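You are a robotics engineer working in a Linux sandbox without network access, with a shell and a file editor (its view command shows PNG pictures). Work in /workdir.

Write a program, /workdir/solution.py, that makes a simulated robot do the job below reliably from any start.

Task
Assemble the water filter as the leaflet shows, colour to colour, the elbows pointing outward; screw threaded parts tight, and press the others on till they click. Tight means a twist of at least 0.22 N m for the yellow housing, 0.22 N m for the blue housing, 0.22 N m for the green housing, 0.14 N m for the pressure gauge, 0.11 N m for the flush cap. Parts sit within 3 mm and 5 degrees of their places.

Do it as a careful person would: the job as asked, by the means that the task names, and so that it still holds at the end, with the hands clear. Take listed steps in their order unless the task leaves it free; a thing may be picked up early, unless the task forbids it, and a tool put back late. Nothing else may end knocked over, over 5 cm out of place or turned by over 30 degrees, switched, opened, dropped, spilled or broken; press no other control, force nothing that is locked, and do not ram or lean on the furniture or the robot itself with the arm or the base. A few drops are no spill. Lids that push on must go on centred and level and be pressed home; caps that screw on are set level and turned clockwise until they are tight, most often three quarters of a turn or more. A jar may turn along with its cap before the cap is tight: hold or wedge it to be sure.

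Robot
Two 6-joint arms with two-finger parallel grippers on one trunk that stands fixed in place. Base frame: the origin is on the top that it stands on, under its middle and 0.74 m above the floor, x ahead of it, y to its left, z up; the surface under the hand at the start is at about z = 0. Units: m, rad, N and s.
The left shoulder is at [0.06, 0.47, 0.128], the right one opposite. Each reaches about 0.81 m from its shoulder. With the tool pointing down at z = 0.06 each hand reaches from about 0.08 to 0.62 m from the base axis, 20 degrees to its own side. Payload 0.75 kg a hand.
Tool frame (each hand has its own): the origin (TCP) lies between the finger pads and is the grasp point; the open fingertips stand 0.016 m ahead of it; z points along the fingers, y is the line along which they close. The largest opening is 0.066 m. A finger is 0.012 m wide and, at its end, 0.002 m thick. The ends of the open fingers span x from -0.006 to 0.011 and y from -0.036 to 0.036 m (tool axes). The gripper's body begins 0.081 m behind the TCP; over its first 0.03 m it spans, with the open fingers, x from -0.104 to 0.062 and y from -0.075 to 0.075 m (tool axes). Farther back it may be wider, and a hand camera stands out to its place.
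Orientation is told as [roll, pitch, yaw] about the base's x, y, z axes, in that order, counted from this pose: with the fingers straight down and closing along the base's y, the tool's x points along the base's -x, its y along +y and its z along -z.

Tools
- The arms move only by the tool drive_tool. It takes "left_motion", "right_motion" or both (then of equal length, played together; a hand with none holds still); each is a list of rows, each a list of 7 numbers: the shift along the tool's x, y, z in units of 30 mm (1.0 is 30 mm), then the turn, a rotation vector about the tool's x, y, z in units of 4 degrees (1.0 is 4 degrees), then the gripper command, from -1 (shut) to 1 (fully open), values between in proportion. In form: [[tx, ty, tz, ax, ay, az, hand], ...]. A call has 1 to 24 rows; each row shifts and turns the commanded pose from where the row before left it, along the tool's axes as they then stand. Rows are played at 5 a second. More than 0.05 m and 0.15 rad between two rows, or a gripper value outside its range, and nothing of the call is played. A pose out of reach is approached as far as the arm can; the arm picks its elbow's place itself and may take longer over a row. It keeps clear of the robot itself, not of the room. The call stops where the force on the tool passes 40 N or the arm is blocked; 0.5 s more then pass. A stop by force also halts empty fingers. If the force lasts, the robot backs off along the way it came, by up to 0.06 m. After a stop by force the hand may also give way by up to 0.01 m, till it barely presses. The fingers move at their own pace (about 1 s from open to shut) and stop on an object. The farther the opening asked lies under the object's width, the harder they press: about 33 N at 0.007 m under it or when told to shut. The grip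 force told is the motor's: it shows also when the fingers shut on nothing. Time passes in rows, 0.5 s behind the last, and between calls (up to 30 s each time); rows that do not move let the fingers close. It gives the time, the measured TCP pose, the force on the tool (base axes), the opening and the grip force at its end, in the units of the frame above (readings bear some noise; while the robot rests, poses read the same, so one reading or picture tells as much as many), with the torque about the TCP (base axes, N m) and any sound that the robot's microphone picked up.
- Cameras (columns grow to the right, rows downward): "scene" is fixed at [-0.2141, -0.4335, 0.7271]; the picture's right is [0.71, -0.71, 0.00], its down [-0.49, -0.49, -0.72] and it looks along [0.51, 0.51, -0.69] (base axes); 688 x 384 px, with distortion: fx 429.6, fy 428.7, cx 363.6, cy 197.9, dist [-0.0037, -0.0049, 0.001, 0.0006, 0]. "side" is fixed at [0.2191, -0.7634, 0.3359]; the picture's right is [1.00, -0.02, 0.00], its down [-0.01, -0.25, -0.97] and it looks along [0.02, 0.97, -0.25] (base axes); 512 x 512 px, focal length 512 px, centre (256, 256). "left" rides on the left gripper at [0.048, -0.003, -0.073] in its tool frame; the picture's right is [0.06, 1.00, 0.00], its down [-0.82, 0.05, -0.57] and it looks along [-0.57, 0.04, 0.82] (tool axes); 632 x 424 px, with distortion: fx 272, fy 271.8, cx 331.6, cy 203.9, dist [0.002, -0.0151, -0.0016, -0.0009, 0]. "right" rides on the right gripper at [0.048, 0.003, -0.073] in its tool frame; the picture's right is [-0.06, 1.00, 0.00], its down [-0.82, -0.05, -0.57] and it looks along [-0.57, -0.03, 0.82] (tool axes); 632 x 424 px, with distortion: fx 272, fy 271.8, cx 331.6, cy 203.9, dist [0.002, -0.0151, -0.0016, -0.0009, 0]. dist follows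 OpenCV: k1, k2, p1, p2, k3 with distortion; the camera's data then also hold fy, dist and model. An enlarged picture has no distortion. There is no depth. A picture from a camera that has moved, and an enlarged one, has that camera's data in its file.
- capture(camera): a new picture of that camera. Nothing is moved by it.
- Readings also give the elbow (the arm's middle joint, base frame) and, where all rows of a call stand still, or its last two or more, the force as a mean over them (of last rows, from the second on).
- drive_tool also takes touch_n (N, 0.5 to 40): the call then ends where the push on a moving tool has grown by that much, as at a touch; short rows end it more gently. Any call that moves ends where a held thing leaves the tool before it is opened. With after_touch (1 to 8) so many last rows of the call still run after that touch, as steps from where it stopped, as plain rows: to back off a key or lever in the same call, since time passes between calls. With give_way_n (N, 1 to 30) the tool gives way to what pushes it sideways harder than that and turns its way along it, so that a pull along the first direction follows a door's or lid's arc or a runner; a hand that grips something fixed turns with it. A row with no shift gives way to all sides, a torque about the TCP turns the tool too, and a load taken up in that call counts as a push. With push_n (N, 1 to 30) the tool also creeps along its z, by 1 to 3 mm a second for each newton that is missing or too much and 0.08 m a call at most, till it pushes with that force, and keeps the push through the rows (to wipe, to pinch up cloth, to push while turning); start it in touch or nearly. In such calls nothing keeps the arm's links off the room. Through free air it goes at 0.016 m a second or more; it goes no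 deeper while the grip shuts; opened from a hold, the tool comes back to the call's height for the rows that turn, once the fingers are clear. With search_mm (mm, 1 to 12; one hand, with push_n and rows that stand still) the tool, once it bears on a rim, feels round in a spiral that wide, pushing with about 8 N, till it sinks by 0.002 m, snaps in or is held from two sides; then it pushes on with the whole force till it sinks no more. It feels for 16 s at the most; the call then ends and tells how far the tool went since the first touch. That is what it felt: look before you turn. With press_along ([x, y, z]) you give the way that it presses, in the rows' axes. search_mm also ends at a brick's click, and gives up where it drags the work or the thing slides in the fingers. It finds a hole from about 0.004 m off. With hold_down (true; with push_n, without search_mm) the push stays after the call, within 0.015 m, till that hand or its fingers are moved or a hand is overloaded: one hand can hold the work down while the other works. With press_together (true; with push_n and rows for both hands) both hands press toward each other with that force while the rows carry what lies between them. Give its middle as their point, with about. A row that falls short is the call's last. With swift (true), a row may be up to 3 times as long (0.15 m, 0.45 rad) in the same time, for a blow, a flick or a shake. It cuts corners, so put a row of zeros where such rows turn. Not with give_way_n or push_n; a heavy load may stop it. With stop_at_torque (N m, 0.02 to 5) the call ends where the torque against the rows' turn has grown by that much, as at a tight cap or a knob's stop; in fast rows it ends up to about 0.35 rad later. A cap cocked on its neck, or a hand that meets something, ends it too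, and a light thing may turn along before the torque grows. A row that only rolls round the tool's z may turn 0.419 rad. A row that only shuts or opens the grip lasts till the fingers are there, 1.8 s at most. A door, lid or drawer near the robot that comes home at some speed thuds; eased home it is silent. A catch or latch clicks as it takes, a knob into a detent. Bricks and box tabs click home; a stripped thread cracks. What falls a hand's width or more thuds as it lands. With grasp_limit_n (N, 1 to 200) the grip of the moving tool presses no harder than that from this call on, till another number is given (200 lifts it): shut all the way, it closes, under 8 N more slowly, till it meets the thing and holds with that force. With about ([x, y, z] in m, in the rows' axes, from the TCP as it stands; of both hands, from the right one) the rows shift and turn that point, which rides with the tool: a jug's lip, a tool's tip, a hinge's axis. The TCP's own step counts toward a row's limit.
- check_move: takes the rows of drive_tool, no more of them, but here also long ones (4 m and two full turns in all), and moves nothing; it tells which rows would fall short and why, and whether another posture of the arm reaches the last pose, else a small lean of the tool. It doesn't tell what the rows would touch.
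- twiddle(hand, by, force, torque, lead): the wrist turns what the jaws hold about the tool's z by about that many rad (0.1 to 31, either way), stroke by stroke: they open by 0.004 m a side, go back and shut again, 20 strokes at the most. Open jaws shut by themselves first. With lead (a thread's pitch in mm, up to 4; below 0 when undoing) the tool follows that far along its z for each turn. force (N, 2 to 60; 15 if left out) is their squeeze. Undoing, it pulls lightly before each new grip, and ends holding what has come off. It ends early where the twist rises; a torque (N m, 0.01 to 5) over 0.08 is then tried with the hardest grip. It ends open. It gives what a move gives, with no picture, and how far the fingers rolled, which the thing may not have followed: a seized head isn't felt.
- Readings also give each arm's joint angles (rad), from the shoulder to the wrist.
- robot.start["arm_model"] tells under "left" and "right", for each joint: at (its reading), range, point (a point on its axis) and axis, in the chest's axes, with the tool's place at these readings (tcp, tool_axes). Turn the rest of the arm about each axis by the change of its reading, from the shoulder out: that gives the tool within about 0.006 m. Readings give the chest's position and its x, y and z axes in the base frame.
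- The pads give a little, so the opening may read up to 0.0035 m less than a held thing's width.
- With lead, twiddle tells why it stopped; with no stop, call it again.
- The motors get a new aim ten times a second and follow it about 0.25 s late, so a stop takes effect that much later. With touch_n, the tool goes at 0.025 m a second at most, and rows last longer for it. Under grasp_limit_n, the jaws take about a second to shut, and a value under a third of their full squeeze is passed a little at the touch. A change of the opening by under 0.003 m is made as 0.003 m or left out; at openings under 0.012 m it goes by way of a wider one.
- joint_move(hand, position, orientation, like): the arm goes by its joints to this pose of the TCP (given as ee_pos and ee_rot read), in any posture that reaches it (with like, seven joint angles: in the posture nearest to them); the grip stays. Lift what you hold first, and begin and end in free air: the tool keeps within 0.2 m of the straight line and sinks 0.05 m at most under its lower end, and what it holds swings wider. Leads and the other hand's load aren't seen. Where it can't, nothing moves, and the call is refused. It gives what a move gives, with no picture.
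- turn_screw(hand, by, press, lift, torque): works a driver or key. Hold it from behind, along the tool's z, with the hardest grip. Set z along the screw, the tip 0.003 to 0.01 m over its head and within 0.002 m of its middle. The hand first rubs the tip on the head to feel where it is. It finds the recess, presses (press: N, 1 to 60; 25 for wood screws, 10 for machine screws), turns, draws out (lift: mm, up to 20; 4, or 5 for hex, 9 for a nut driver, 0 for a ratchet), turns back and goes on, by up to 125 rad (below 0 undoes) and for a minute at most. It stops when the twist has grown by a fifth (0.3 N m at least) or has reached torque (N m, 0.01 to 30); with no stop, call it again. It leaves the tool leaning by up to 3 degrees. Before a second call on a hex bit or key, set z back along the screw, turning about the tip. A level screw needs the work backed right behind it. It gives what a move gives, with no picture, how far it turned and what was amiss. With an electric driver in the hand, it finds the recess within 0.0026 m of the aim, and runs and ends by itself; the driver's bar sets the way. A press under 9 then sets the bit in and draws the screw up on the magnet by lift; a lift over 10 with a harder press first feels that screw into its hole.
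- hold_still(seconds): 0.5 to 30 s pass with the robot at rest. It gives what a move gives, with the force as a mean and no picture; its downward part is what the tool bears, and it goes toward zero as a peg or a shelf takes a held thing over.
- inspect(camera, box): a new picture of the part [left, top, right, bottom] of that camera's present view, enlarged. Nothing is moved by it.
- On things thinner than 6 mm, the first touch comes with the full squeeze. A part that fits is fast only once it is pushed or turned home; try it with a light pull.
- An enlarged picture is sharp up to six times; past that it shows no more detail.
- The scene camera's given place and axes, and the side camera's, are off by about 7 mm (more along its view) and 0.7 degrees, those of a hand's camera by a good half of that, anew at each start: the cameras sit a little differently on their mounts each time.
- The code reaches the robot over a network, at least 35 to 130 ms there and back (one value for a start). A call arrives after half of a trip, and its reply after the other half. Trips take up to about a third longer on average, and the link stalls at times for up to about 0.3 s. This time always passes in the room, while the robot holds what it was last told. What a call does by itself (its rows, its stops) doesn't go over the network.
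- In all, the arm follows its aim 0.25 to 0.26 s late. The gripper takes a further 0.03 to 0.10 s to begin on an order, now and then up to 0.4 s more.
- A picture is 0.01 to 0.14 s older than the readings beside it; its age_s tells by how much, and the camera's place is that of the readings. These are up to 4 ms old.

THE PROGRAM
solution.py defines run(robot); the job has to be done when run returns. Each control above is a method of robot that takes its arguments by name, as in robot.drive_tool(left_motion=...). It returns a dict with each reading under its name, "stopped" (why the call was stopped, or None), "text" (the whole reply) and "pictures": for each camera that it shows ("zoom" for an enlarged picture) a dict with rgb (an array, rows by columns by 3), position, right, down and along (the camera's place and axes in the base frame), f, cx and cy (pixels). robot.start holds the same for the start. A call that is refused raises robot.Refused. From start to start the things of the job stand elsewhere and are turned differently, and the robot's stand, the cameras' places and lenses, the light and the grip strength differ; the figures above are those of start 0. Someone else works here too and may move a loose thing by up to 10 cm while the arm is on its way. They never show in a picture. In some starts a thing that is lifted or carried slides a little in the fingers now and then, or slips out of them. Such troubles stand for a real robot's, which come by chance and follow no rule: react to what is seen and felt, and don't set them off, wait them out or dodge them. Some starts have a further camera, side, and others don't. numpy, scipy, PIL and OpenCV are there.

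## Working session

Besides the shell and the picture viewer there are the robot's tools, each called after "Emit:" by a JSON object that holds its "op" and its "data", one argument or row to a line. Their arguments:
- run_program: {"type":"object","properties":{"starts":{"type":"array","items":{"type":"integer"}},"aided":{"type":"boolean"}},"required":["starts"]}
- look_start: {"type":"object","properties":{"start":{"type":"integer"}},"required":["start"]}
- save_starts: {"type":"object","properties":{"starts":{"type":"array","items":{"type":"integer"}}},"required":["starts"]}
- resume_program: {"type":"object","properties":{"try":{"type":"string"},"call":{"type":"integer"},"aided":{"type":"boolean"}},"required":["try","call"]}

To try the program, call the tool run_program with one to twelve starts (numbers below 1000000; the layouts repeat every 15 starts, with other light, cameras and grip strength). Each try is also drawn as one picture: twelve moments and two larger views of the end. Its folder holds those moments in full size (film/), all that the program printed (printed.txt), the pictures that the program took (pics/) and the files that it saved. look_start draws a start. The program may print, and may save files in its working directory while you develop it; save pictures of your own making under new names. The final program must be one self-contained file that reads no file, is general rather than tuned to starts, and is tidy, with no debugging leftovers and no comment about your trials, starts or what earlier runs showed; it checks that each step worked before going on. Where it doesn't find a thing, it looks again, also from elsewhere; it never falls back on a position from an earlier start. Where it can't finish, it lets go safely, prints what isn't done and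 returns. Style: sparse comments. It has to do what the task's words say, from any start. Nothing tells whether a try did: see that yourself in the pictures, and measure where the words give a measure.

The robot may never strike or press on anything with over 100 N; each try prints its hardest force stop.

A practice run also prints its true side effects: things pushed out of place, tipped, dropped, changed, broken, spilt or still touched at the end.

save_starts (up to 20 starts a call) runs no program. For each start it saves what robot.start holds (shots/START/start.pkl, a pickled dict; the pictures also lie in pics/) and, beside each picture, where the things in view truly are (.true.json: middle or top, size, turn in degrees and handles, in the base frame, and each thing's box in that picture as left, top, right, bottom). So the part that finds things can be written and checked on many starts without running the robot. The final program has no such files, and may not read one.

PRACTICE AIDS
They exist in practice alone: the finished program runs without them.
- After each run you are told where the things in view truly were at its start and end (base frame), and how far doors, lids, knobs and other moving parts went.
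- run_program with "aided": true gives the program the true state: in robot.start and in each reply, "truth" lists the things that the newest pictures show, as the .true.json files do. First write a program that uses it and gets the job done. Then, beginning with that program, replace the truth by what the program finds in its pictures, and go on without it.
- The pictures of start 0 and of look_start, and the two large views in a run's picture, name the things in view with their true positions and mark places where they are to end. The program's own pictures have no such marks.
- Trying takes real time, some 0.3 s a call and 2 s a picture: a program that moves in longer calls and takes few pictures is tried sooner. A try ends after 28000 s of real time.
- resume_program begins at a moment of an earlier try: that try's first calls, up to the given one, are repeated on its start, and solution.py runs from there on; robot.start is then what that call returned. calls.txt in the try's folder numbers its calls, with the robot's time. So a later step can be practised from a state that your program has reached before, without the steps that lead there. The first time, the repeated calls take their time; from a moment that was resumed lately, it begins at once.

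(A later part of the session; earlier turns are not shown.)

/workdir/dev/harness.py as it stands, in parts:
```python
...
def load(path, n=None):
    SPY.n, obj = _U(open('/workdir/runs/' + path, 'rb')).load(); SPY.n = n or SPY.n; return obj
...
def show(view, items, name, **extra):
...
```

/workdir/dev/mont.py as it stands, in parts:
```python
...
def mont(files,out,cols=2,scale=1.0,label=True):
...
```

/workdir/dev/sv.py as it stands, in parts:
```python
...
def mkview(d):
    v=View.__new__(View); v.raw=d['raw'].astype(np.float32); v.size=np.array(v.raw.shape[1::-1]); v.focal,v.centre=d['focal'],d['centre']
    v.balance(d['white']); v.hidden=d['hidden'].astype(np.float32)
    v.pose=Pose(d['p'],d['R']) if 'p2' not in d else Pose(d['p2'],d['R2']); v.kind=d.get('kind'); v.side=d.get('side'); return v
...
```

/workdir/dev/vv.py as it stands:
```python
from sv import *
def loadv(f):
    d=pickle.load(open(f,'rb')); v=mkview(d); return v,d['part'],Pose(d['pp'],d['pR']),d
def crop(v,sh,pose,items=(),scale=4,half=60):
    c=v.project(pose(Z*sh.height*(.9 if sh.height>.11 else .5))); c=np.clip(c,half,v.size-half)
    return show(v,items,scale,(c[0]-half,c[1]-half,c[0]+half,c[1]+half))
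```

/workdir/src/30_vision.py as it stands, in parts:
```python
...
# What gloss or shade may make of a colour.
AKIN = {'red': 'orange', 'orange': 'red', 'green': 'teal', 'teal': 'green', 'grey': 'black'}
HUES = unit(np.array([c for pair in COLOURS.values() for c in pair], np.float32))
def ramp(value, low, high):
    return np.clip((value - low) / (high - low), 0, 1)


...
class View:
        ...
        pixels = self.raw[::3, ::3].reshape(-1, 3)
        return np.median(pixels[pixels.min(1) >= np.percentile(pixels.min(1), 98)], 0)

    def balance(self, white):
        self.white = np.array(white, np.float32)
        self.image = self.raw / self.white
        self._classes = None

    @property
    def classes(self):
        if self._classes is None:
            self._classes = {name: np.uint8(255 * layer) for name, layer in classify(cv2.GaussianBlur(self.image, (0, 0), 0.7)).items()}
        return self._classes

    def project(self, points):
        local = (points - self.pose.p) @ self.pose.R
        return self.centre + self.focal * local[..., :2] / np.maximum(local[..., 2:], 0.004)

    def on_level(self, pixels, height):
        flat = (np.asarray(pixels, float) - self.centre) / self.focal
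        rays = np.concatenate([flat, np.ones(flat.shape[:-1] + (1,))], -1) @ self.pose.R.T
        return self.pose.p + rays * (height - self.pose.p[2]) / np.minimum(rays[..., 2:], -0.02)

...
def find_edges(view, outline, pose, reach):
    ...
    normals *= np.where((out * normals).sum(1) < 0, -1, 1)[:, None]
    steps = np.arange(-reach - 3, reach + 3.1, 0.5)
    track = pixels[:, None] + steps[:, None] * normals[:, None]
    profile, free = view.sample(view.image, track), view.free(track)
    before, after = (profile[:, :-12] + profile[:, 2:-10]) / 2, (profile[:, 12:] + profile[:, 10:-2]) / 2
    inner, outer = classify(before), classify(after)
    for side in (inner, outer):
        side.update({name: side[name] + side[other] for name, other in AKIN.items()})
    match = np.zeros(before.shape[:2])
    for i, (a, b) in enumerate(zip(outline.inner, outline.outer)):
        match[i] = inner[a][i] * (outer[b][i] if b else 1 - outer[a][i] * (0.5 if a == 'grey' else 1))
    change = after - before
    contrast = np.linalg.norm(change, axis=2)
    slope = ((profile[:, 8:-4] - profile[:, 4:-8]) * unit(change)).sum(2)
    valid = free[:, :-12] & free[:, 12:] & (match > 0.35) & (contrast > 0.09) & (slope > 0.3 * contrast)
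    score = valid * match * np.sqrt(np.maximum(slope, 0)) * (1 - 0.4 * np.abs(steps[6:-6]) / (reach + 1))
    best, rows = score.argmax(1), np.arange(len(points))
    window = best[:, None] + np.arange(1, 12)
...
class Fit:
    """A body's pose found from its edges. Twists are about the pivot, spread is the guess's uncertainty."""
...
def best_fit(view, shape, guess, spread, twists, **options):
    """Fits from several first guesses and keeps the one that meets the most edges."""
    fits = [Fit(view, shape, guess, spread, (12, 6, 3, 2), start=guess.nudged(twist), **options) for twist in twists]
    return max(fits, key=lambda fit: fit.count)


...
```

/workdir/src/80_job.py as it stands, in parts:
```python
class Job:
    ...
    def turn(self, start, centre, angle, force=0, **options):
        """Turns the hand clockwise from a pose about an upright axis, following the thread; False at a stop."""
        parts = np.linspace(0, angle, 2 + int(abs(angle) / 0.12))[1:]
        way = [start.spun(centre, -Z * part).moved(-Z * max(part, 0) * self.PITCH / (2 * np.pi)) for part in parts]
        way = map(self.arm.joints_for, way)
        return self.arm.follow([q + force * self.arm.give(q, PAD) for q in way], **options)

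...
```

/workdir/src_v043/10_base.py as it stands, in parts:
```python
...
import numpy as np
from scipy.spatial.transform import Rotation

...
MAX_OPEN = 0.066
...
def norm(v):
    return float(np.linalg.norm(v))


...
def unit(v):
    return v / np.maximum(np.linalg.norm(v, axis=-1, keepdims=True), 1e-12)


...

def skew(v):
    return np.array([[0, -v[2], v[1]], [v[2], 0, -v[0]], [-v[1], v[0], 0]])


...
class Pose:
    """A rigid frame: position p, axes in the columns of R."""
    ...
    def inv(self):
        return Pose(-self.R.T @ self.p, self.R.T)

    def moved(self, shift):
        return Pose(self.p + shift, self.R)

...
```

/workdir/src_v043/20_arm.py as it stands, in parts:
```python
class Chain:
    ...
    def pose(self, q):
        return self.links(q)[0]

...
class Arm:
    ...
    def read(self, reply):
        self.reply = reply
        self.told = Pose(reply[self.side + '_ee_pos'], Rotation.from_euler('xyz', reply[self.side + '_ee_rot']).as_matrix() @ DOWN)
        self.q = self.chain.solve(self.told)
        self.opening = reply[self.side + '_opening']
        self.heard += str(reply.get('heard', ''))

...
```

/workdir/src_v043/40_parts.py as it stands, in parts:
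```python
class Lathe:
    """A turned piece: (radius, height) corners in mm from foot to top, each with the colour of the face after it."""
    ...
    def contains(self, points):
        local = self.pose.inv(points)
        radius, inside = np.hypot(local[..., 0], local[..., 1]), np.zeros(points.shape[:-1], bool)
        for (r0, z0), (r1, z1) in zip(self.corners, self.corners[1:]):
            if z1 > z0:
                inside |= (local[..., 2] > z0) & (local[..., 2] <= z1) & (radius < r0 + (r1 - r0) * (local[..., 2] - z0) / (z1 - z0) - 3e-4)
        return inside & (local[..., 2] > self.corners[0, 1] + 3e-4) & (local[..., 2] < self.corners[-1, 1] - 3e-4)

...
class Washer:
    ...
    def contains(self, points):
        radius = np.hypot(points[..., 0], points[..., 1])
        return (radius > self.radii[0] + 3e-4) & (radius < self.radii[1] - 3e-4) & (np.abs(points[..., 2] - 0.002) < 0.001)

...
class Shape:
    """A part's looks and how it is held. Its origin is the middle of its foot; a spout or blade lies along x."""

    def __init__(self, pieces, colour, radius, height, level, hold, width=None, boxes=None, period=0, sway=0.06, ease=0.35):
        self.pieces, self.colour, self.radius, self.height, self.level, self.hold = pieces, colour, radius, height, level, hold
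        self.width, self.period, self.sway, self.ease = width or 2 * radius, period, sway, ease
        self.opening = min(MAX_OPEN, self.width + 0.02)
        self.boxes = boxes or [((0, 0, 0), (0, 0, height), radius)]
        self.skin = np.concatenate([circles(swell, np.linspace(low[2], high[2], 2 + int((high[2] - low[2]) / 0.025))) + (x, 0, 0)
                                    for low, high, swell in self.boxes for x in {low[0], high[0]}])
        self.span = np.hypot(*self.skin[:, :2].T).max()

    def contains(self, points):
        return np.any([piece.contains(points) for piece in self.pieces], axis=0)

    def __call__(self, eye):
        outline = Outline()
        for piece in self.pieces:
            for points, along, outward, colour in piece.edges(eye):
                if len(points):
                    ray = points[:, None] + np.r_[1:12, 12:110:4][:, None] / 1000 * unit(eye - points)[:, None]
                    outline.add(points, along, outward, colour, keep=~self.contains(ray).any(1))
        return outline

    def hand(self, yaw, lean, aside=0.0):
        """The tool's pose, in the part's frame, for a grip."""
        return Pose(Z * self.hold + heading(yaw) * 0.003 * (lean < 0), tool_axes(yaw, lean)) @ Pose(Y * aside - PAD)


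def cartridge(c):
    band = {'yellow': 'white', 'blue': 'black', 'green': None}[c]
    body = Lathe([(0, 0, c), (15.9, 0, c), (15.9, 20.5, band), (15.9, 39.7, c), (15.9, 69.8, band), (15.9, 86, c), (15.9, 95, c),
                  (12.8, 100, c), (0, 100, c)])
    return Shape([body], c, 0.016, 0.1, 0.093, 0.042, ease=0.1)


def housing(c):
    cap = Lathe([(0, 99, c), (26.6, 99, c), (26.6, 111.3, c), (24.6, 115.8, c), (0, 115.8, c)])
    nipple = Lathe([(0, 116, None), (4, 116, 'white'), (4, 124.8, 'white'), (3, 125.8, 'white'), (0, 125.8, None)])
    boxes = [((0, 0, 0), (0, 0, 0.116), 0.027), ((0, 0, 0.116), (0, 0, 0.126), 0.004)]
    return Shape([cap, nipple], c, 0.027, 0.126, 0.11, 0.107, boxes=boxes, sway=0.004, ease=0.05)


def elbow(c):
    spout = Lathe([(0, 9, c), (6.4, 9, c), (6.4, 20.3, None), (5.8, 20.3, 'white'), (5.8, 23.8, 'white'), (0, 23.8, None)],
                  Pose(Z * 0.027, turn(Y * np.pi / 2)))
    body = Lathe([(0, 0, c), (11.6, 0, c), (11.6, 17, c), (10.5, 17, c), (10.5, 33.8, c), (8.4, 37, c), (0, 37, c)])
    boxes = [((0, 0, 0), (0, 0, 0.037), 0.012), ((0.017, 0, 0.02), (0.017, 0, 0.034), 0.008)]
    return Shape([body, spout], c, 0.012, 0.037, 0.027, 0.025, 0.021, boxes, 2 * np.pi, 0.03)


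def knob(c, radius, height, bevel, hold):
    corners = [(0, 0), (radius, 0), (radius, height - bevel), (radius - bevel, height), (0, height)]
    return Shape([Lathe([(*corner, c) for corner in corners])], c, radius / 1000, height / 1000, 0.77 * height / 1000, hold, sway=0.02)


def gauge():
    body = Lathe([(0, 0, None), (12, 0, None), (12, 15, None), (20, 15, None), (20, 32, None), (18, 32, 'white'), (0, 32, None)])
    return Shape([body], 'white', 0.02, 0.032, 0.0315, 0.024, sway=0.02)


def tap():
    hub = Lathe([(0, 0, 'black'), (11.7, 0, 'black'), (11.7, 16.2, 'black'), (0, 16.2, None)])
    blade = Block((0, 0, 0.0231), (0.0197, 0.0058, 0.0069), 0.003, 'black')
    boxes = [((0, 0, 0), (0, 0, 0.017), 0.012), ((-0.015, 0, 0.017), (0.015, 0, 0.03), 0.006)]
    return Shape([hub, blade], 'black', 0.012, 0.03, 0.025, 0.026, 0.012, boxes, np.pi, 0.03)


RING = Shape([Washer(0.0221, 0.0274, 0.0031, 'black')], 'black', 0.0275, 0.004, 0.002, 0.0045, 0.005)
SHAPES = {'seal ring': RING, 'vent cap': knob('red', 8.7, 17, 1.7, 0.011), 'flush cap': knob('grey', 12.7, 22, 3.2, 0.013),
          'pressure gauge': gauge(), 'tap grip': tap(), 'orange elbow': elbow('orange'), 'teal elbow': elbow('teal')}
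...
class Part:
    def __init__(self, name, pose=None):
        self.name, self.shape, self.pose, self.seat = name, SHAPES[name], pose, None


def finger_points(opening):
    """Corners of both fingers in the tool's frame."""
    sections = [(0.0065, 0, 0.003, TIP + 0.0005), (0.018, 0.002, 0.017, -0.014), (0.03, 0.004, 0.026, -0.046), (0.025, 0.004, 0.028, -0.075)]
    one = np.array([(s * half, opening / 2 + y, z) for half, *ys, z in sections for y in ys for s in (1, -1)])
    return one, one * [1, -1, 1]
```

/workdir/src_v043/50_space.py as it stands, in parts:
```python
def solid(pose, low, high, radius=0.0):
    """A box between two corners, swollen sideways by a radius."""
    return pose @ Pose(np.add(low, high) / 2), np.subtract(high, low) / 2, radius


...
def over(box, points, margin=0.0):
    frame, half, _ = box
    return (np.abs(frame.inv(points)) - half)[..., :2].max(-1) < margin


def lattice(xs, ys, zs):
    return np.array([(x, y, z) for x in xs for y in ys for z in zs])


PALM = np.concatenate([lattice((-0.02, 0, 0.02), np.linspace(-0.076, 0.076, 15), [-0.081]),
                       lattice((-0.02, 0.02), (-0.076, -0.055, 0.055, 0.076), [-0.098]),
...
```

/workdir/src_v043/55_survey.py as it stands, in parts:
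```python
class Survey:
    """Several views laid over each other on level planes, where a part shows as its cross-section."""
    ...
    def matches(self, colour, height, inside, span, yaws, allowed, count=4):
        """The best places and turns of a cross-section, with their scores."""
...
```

View /workdir/pics/m.png

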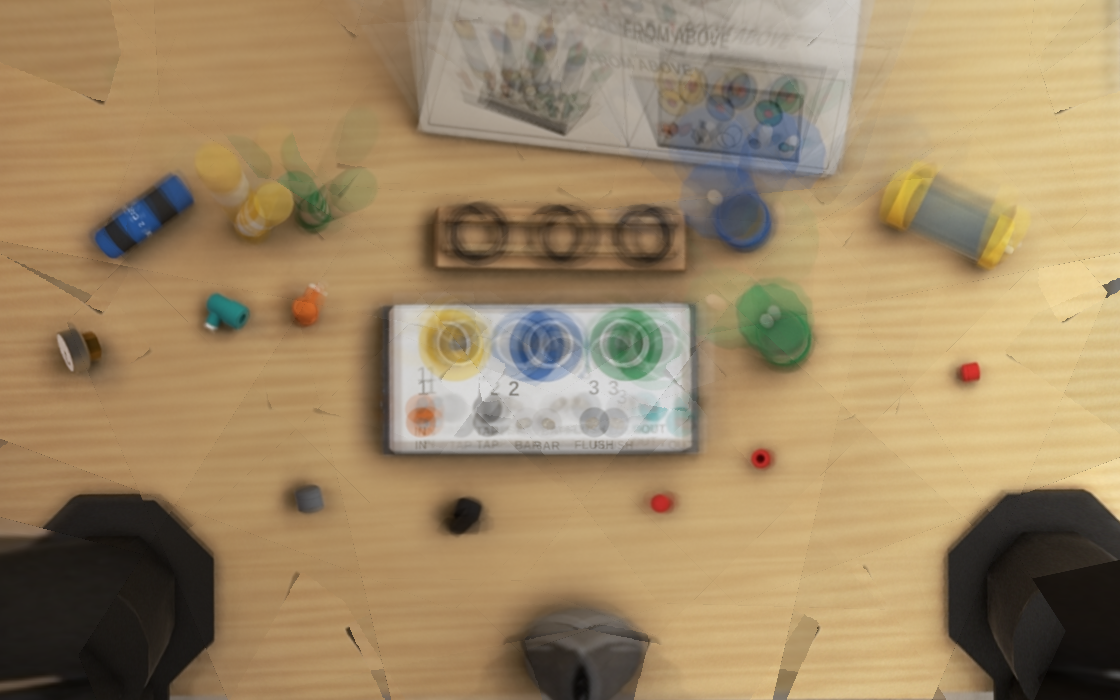

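```bash
cd /workdir && cat > dev/f3.py <<'E'
from vv import *
import collections
from scipy.spatial import ConvexHull
for n in ('tap grip','teal elbow','pressure gauge'):
    sh=SHAPES[n]; g=np.arange(-.025,.0251,.0004); P=lattice(g,g,np.arange(0,.04,.0004)); P=P[sh.contains(P)]
    P=P[~((np.hypot(P[:,0],P[:,1])<.004)&(P[:,2]<.014))]; c=P.mean(0); H=P[ConvexHull(P).vertices]-c
    rng=np.random.default_rng(0); C=collections.Counter()
    for _ in range(150):
        d=unit(rng.normal(size=3))
        for s in [.12]*40+[.05]*30:
            D=unit(d+s*np.r_[[[0,0,0]],rng.normal(size=(30,3))*.6]); d=D[((D@H.T).max(1)).argmin()]
        t=np.degrees(np.arccos(-d[2])); a=np.degrees(np.arctan2(abs(d[1]),abs(d[0]) if 'tap' in n else d[0]))
        C[(round(t/5)*5,round(a/10)*10 if 8<t<172 and 'gauge' not in n else 0)]+=1
    print(n,c*1000,C.most_common(12))
D=pickle.load(open('../runs/044_start16/near2.pkl','rb')); V=[mkview(d) for d in D['views']]
c='yellow'
sh=housing(c); sh.pieces.append(Lathe([(0,0,None),(24,0,c),(26.3,0,c),(26.3,20,c),(24,20,None),(0,20,None)]))
out=[]
for v in V[:3]:
    g=Pose([.43,-.373,.0266],turn(Z*np.radians(-115))@turn(Y*np.pi/2))@Pose(-Z*.063)
    f=best_fit(v,sh,g,[.005,.005,.002,1e-4,1e-4,.2],[(0,0,0,0,0,0)],pivot=g(Z*.06)); print(f.count,f.share,f.pose.p)
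    cc=v.project(f.pose(Z*.06)); out.append(show(v,[(f.pose(np.array(sh(f.pose.inv(v.pose.p)).points)),(255,0,255))],3,(cc[0]-100,max(0,cc[1]-100),cc[0]+100,cc[1]+100)))
mont(out,'../pics/m.png',3)
v=mkview(pickle.load(open('../runs/044_start16/near1.pkl','rb'))['views'][3]); cc=(v.centre+v.focal*[0,-.3]).astype(int)
y,x=np.unravel_index(cv2.blur(v.image.max(2),(5,5))[cc[1]-10:cc[1]+10,cc[0]-10:cc[0]+10].argmin(),(20,20)); print(np.round(v.image[cc[1]-10+y,cc[0]-10+x-13:cc[0]-10+x+14,0],2))
E
cd dev; python3 f3.py
```

```text
tap grip [-0.0323 -0.0002 15.4325] [((115, 90), 113), ((0, 0), 17), ((65, 0), 11), ((180, 0), 9)]
teal elbow [ 1.8593  0.     18.8659] [((95, 80), 123), ((180, 0), 12), ((0, 0), 8), ((95, 180), 4), ((60, 0), 3)]
pressure gauge [ 0.      0.     19.9912] [((90, 0), 53), ((60, 0), 51), ((180, 0), 37), ((0, 0), 9)]
138 0.46308724832214765 [ 0.4587 -0.3152  0.027 ]
134 0.5075757575757576 [ 0.4612 -0.3162  0.0256]
150 0.5067567567567568 [ 0.4604 -0.3155  0.027 ]
[0.78 0.8  0.83 0.77 0.76 0.81 0.83 0.75 0.5  0.28 0.18 0.14 0.13 0.12 0.12 0.13 0.19 0.38 0.62 0.77 0.79 0.77 0.71 0.65 0.59 0.56 0.59]
```

View /workdir/pics/m.png

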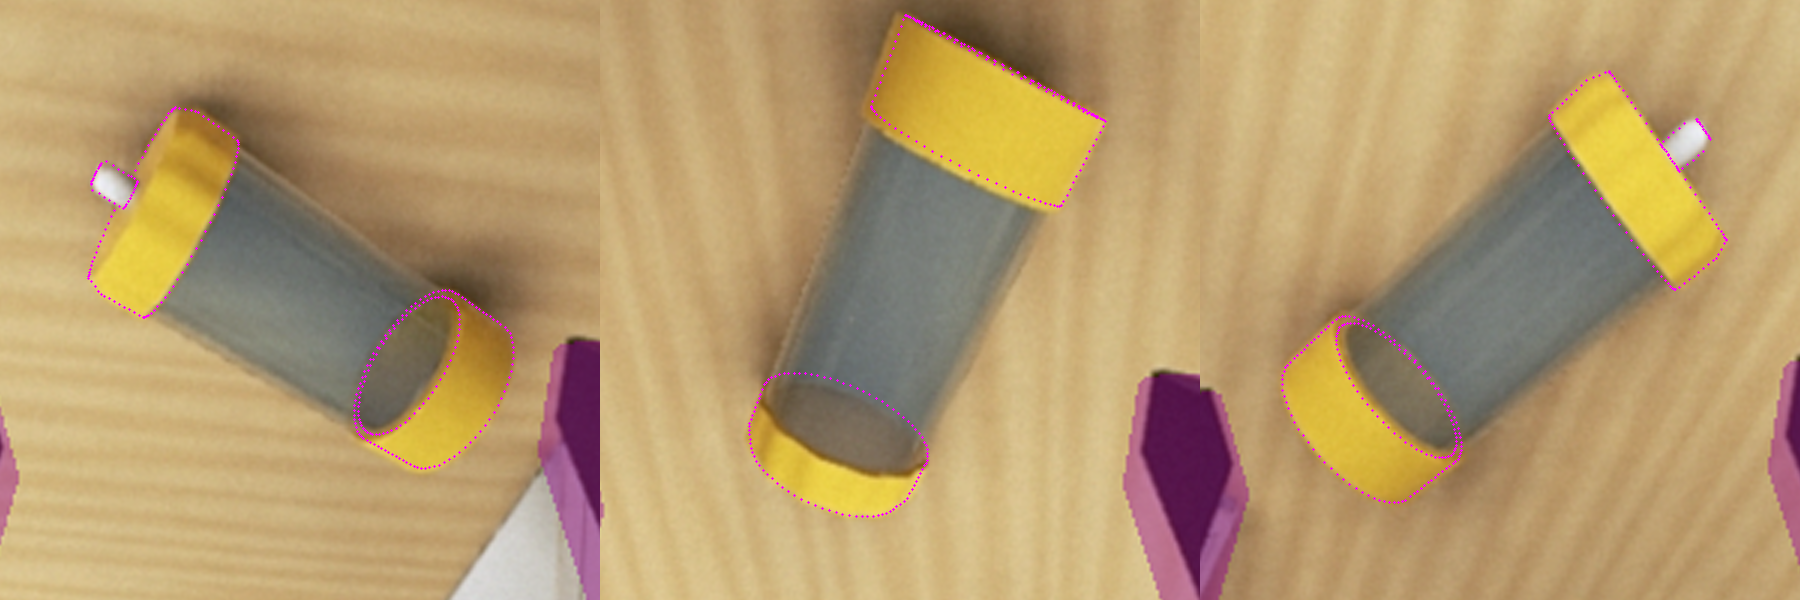

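```bash
cd /workdir && python3 - <<'E'
p='src/30_vision.py'; s=open(p).read()
s=s.replace('''    match = np.zeros(before.shape[:2])
''','''    inner['hole'], outer['hole'] = ramp(after.sum(2) / (before.sum(2) + 0.01), 1.25, 1.7), np.zeros(before.shape[:2])
    match = np.zeros(before.shape[:2])
''')
s=s.replace("AKIN = {'red': 'orange', 'orange': 'red', 'green': 'teal', 'teal': 'green', 'grey': 'black'}","AKIN = {'red': 'orange', 'orange': 'red', 'green': 'teal', 'teal': 'green', 'grey': 'black'}")
open(p,'w').write(s)

p='src/10_base.py'; s=open(p).read()
s=s.replace('''def skew(v):
    return np.array([[0, -v[2], v[1]], [v[2], 0, -v[0]], [-v[1], v[0], 0]])
''','''def lattice(xs, ys, zs):
    return np.stack(np.meshgrid(xs, ys, zs, indexing='ij'), -1).reshape(-1, 3).astype(float)
''')
s=s.replace('''    def moved(self, shift):''','''    @property
    def tilt(self):
        return float(np.arccos(np.clip(self.R[2, 2], -1, 1)))

    def moved(self, shift):''')
open(p,'w').write(s)
p='src/50_space.py'; s=open(p).read()
s=s.replace('''def lattice(xs, ys, zs):
    return np.array([(x, y, z) for x in xs for y in ys for z in zs])


''','')
open(p,'w').write(s)

p='src/40_parts.py'; s=open(p).read()
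s=s.replace("period=0, sway=0.06, ease=0.35):","period=0, sway=0.06, ease=0.35, falls=()):")
s=s.replace('''        self.span = np.hypot(*self.skin[:, :2].T).max()
''','''        self.span, self.middle = np.hypot(*self.skin[:, :2].T).max(), Z * height / 2
        across = np.arange(-self.span, self.span, 0.001)
        cloud = lattice(across, across, np.arange(0.0005, height, 0.001))
        cloud = cloud[self.contains(cloud)]
        self.hull = cloud[ConvexHull(cloud).vertices]
        self.rests = [Pose()] + [self.resting(turn(Y * tilt) @ turn(-Z * side)) for tilt, side in np.radians(falls)]

    def resting(self, R):
        """The pose with these axes that lies on a floor, its middle over the origin."""
        return Pose(-R @ self.middle * [1, 1, 0] + Z * (0.0005 - (self.hull @ R[2]).min()), R)
''')
s=s.replace('''    """A part's looks and how it is held. Its origin is the middle of its foot; a spout or blade lies along x."""
''','''    """A part's looks and how it is held. Its origin is the middle of its foot; a spout or blade lies along x.

    level: the height of its most telling cross-section. sway: how far it may swing between the pads. ease: how far
    the hand may lean with it. falls: each way it can lie, as its tilt and the side that it tilts to, in degrees.
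    """
''')
s=s.replace("0.093, 0.042, ease=0.1)","0.093, 0.042, ease=0.1, falls=[(90, 0)])")
s=s.replace('''    boxes = [((0, 0, 0), (0, 0, 0.116)''','''    collar = Lathe([(0, 0, None), (26.8, 0, c), (26.8, 21, None), (0, 21, None)])
    boxes = [((0, 0, 0), (0, 0, 0.116)''')
s=s.replace("Shape([cap, nipple], c","Shape([cap, nipple, collar], c").replace("sway=0.004, ease=0.05)","sway=0.004, ease=0.05, falls=[(90, 0)])")
s=s.replace("boxes, 2 * np.pi, 0.03)","boxes, 2 * np.pi, 0.03, falls=[(95, 80), (95, -80), (180, 0)])")
s=s.replace("boxes, np.pi, 0.03)","boxes, np.pi, 0.03, falls=[(114, 90), (90, 69), (90, -69), (63, 0), (180, 0)])")
s=s.replace('''    corners = [(0, 0), (radius, 0), (radius, height - bevel), (radius - bevel, height), (0, height)]
    return Shape([Lathe([(*corner, c) for corner in corners])], c, radius / 1000, height / 1000, 0.77 * height / 1000, hold, sway=0.02)
''','''    body = Lathe([(0, 0, 'hole'), (4, 0, c), (radius, 0, c), (radius, height - bevel, c), (radius - bevel, height, c), (0, height, c)])
    return Shape([body], c, radius / 1000, height / 1000, 0.77 * height / 1000, hold, sway=0.02, falls=[(90, 0), (180, 0)])
''')
s=s.replace("(12, 15, None), (20, 15, None), (20, 32, None), (18, 32, 'white')","(12, 15, 'grey'), (20, 15, 'grey'), (20, 32, None), (18, 32, 'white')")
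s=s.replace("Shape([body], 'white', 0.02, 0.032, 0.0315, 0.024, sway=0.02)","Shape([body], 'plain', 0.02, 0.032, 0.0315, 0.024, sway=0.02, falls=[(64, 0), (90, 0), (180, 0)])")
s=s.replace('''        self.name, self.shape, self.pose, self.seat = name, SHAPES[name], pose, None
''','''        self.name, self.shape, self.pose, self.seat = name, SHAPES[name], pose, None

    @property
    def fallen(self):
        return self.shape is not RING and self.pose.tilt > 0.5

    @property
    def opening(self):
        return min(MAX_OPEN, 2 * self.shape.span + 0.02) if self.fallen else self.shape.opening

    @property
    def middle(self):
        return self.pose(self.shape.middle)

    @property
    def floor(self):
        return self.pose(self.shape.hull)[:, 2].min() - 0.0005
''')
open(p,'w').write(s)
p='src/10_base.py'; s=open(p).read()
s=s.replace("from scipy.spatial.transform","from scipy.spatial import ConvexHull\nfrom scipy.spatial.transform")
open(p,'w').write(s)
E
cat > dev/f4.py <<'E'
from vv import *
t0=time.time()
D=pickle.load(open('../runs/044_start16/sv.pkl','rb')); S=Survey([mkview(d) for d in D['views']]); G=S.GRID
M=Pose(D['mp'],D['mR']); ok=~over(solid(M,(-.098,-.152,0),(.046,.152,0)),G,.006)&(G[...,0]<.5)
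names=['vent cap','vent cap','yellow housing','flush cap','pressure gauge','tap grip','blue cartridge','teal elbow']
for k,n in enumerate(names):
    sh=SHAPES[n]; F=[]
    for i,r in enumerate(sh.rests):
        lv=r(sh.middle)[2] if i else sh.level
        for s,p in S.matches(sh.colour,lv,lambda P:sh.contains(r.inv(P+Z*lv)),max(sh.span,sh.height/2),np.arange(0,2*np.pi if r.tilt%np.pi>.1 else sh.period or .1,np.pi/12),ok,3): F.append((s,i,p))
    F.sort(key=lambda f:-f[0]); print(n,[(round(s,2),i,np.round(p.p[:2]*1000).tolist()) for s,i,p in F[:7]],round(time.time()-t0,1))
    D2=pickle.load(open(f'../runs/044_start16/near{k}.pkl','rb')); V=[mkview(d) for d in D2['views']]
    c=V[0].on_level(V[0].centre+V[0].focal*[0,-.3],.01); s,i,p=min(F[:9],key=lambda f:round(norm((f[2].p-c)[:2])/.03)); R=[]
    for i,r in enumerate(sh.rests):
        for yaw in np.arange(0,2*np.pi if r.tilt%np.pi>.1 else sh.period or .1,np.pi/6):
            g=p@Pose(R=turn(Z*yaw))@r
            fits=[Fit(v,sh,g,[.005,.005,.001,1e-4,1e-4,.25],(10,5,2),g(sh.middle)) for v in V]
            R.append((np.mean([f.share for f in fits]),i,round(np.degrees(yaw)),[f.count for f in fits]))
    R.sort(key=lambda r:-r[0]); print('    ',[(round(float(r[0]),2),*r[1:3]) for r in R[:8]],R[0][3],round(time.time()-t0,1))
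E
cd dev; python3 f4.py
```

```text
vent cap [(0.76, 2, [202.0, -180.0]), (0.76, 2, [156.0, -80.0]), (0.76, 0, [202.0, -180.0]), (0.75, 2, [290.0, -390.0]), (0.75, 0, [288.0, -390.0]), (0.73, 1, [156.0, -80.0]), (0.73, 1, [202.0, -180.0])] 1.7
     [(0.93, 1, 90), (0.93, 1, 120), (0.76, 1, 300), (0.76, 1, 270), (0.75, 1, 0), (0.74, 1, 30), (0.71, 0, 0), (0.71, 1, 180)] [81, 67, 82, 66] 2.4
vent cap [(0.76, 2, [202.0, -180.0]), (0.76, 2, [156.0, -80.0]), (0.76, 0, [202.0, -180.0]), (0.75, 2, [290.0, -390.0]), (0.75, 0, [288.0, -390.0]), (0.73, 1, [156.0, -80.0]), (0.73, 1, [202.0, -180.0])] 2.7
     [(0.99, 0, 0), (0.99, 2, 0), (0.56, 1, 150), (0.52, 1, 120), (0.52, 1, 0), (0.51, 1, 30), (0.51, 1, 330), (0.5, 1, 240)] [72, 72, 71, 71] 3.4
yellow housing [(0.53, 1, [434.0, -372.0]), (0.34, 0, [426.0, 332.0]), (0.34, 1, [470.0, -270.0]), (0.31, 1, [388.0, -460.0]), (0.14, 0, [410.0, -292.0]), (0.13, 0, [432.0, -350.0])] 3.8
     [(0.62, 1, 0), (0.36, 1, 180), (0.17, 1, 30), (0.09, 1, 330), (0.08, 1, 210), (0.06, 1, 150), (0.04, 1, 60), (0.02, 0, 0)] [135, 103, 154, 124] 5.0
flush cap [(0.83, 0, [162.0, 272.0]), (0.83, 1, [160.0, 270.0]), (0.81, 2, [160.0, 270.0]), (0.51, 1, [314.0, 504.0]), (0.51, 0, [312.0, 504.0]), (0.49, 2, [314.0, 506.0]), (0.46, 0, [-40.0, 398.0])] 5.3
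     [(0.89, 1, 0), (0.88, 1, 30), (0.64, 1, 210), (0.64, 1, 180), (0.55, 0, 0), (0.55, 1, 300), (0.52, 1, 270), (0.46, 1, 90)] [67, 81, 98, 95] 6.1
pressure gauge [(0.55, 2, [160.0, 272.0]), (0.55, 2, [-40.0, -394.0]), (0.54, 2, [308.0, 504.0]), (0.51, 1, [160.0, 274.0]), (0.5, 1, [-38.0, -396.0]), (0.5, 1, [310.0, 504.0]), (0.48, 0, [-32.0, -390.0])] 6.7
     [(0.5, 1, 30), (0.47, 1, 0), (0.37, 1, 60), (0.23, 2, 210), (0.21, 3, 0), (0.18, 2, 180), (0.17, 2, 300), (0.15, 2, 270)] [85, 75, 73, 89] 8.3
tap grip [(0.79, 0, [420.0, 454.0]), (0.79, 4, [144.0, 118.0]), (0.76, 2, [144.0, 114.0]), (0.76, 3, [144.0, 114.0]), (0.72, 5, [148.0, 114.0]), (0.72, 4, [452.0, 418.0]), (0.72, 0, [448.0, 416.0])] 9.6
     [(0.75, 4, 0), (0.74, 4, 30), (0.66, 4, 330), (0.4, 4, 60), (0.34, 4, 300), (0.32, 1, 0), (0.31, 5, 30), (0.31, 5, 0)] [97, 125, 106, 118] 13.9
blue cartridge [(0.52, 1, [442.0, 436.0]), (0.45, 0, [426.0, 426.0]), (0.41, 0, [432.0, -168.0]), (0.32, 0, [376.0, 420.0]), (0.21, 1, [490.0, 416.0]), (0.21, 1, [440.0, 386.0])] 14.2
     [(0.86, 1, 180), (0.61, 1, 210), (0.39, 1, 0), (0.17, 1, 270), (0.15, 1, 90), (0.15, 1, 150), (0.14, 1, 300), (0.12, 1, 120)] [274, 293, 287, 301] 16.1
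teal elbow [(0.9, 2, [350.0, 354.0]), (0.84, 1, [346.0, 354.0]), (0.67, 0, [346.0, 356.0]), (0.65, 3, [344.0, 344.0]), (0.35, 3, [354.0, 366.0]), (0.35, 0, [336.0, 334.0]), (0.26, 1, [362.0, 372.0])] 17.0
     [(0.8, 2, 0), (0.78, 2, 330), (0.62, 2, 30), (0.54, 1, 0), (0.49, 1, 330), (0.38, 2, 180), (0.36, 1, 180), (0.31, 3, 270)] [133, 155, 156, 143] 21.7
```

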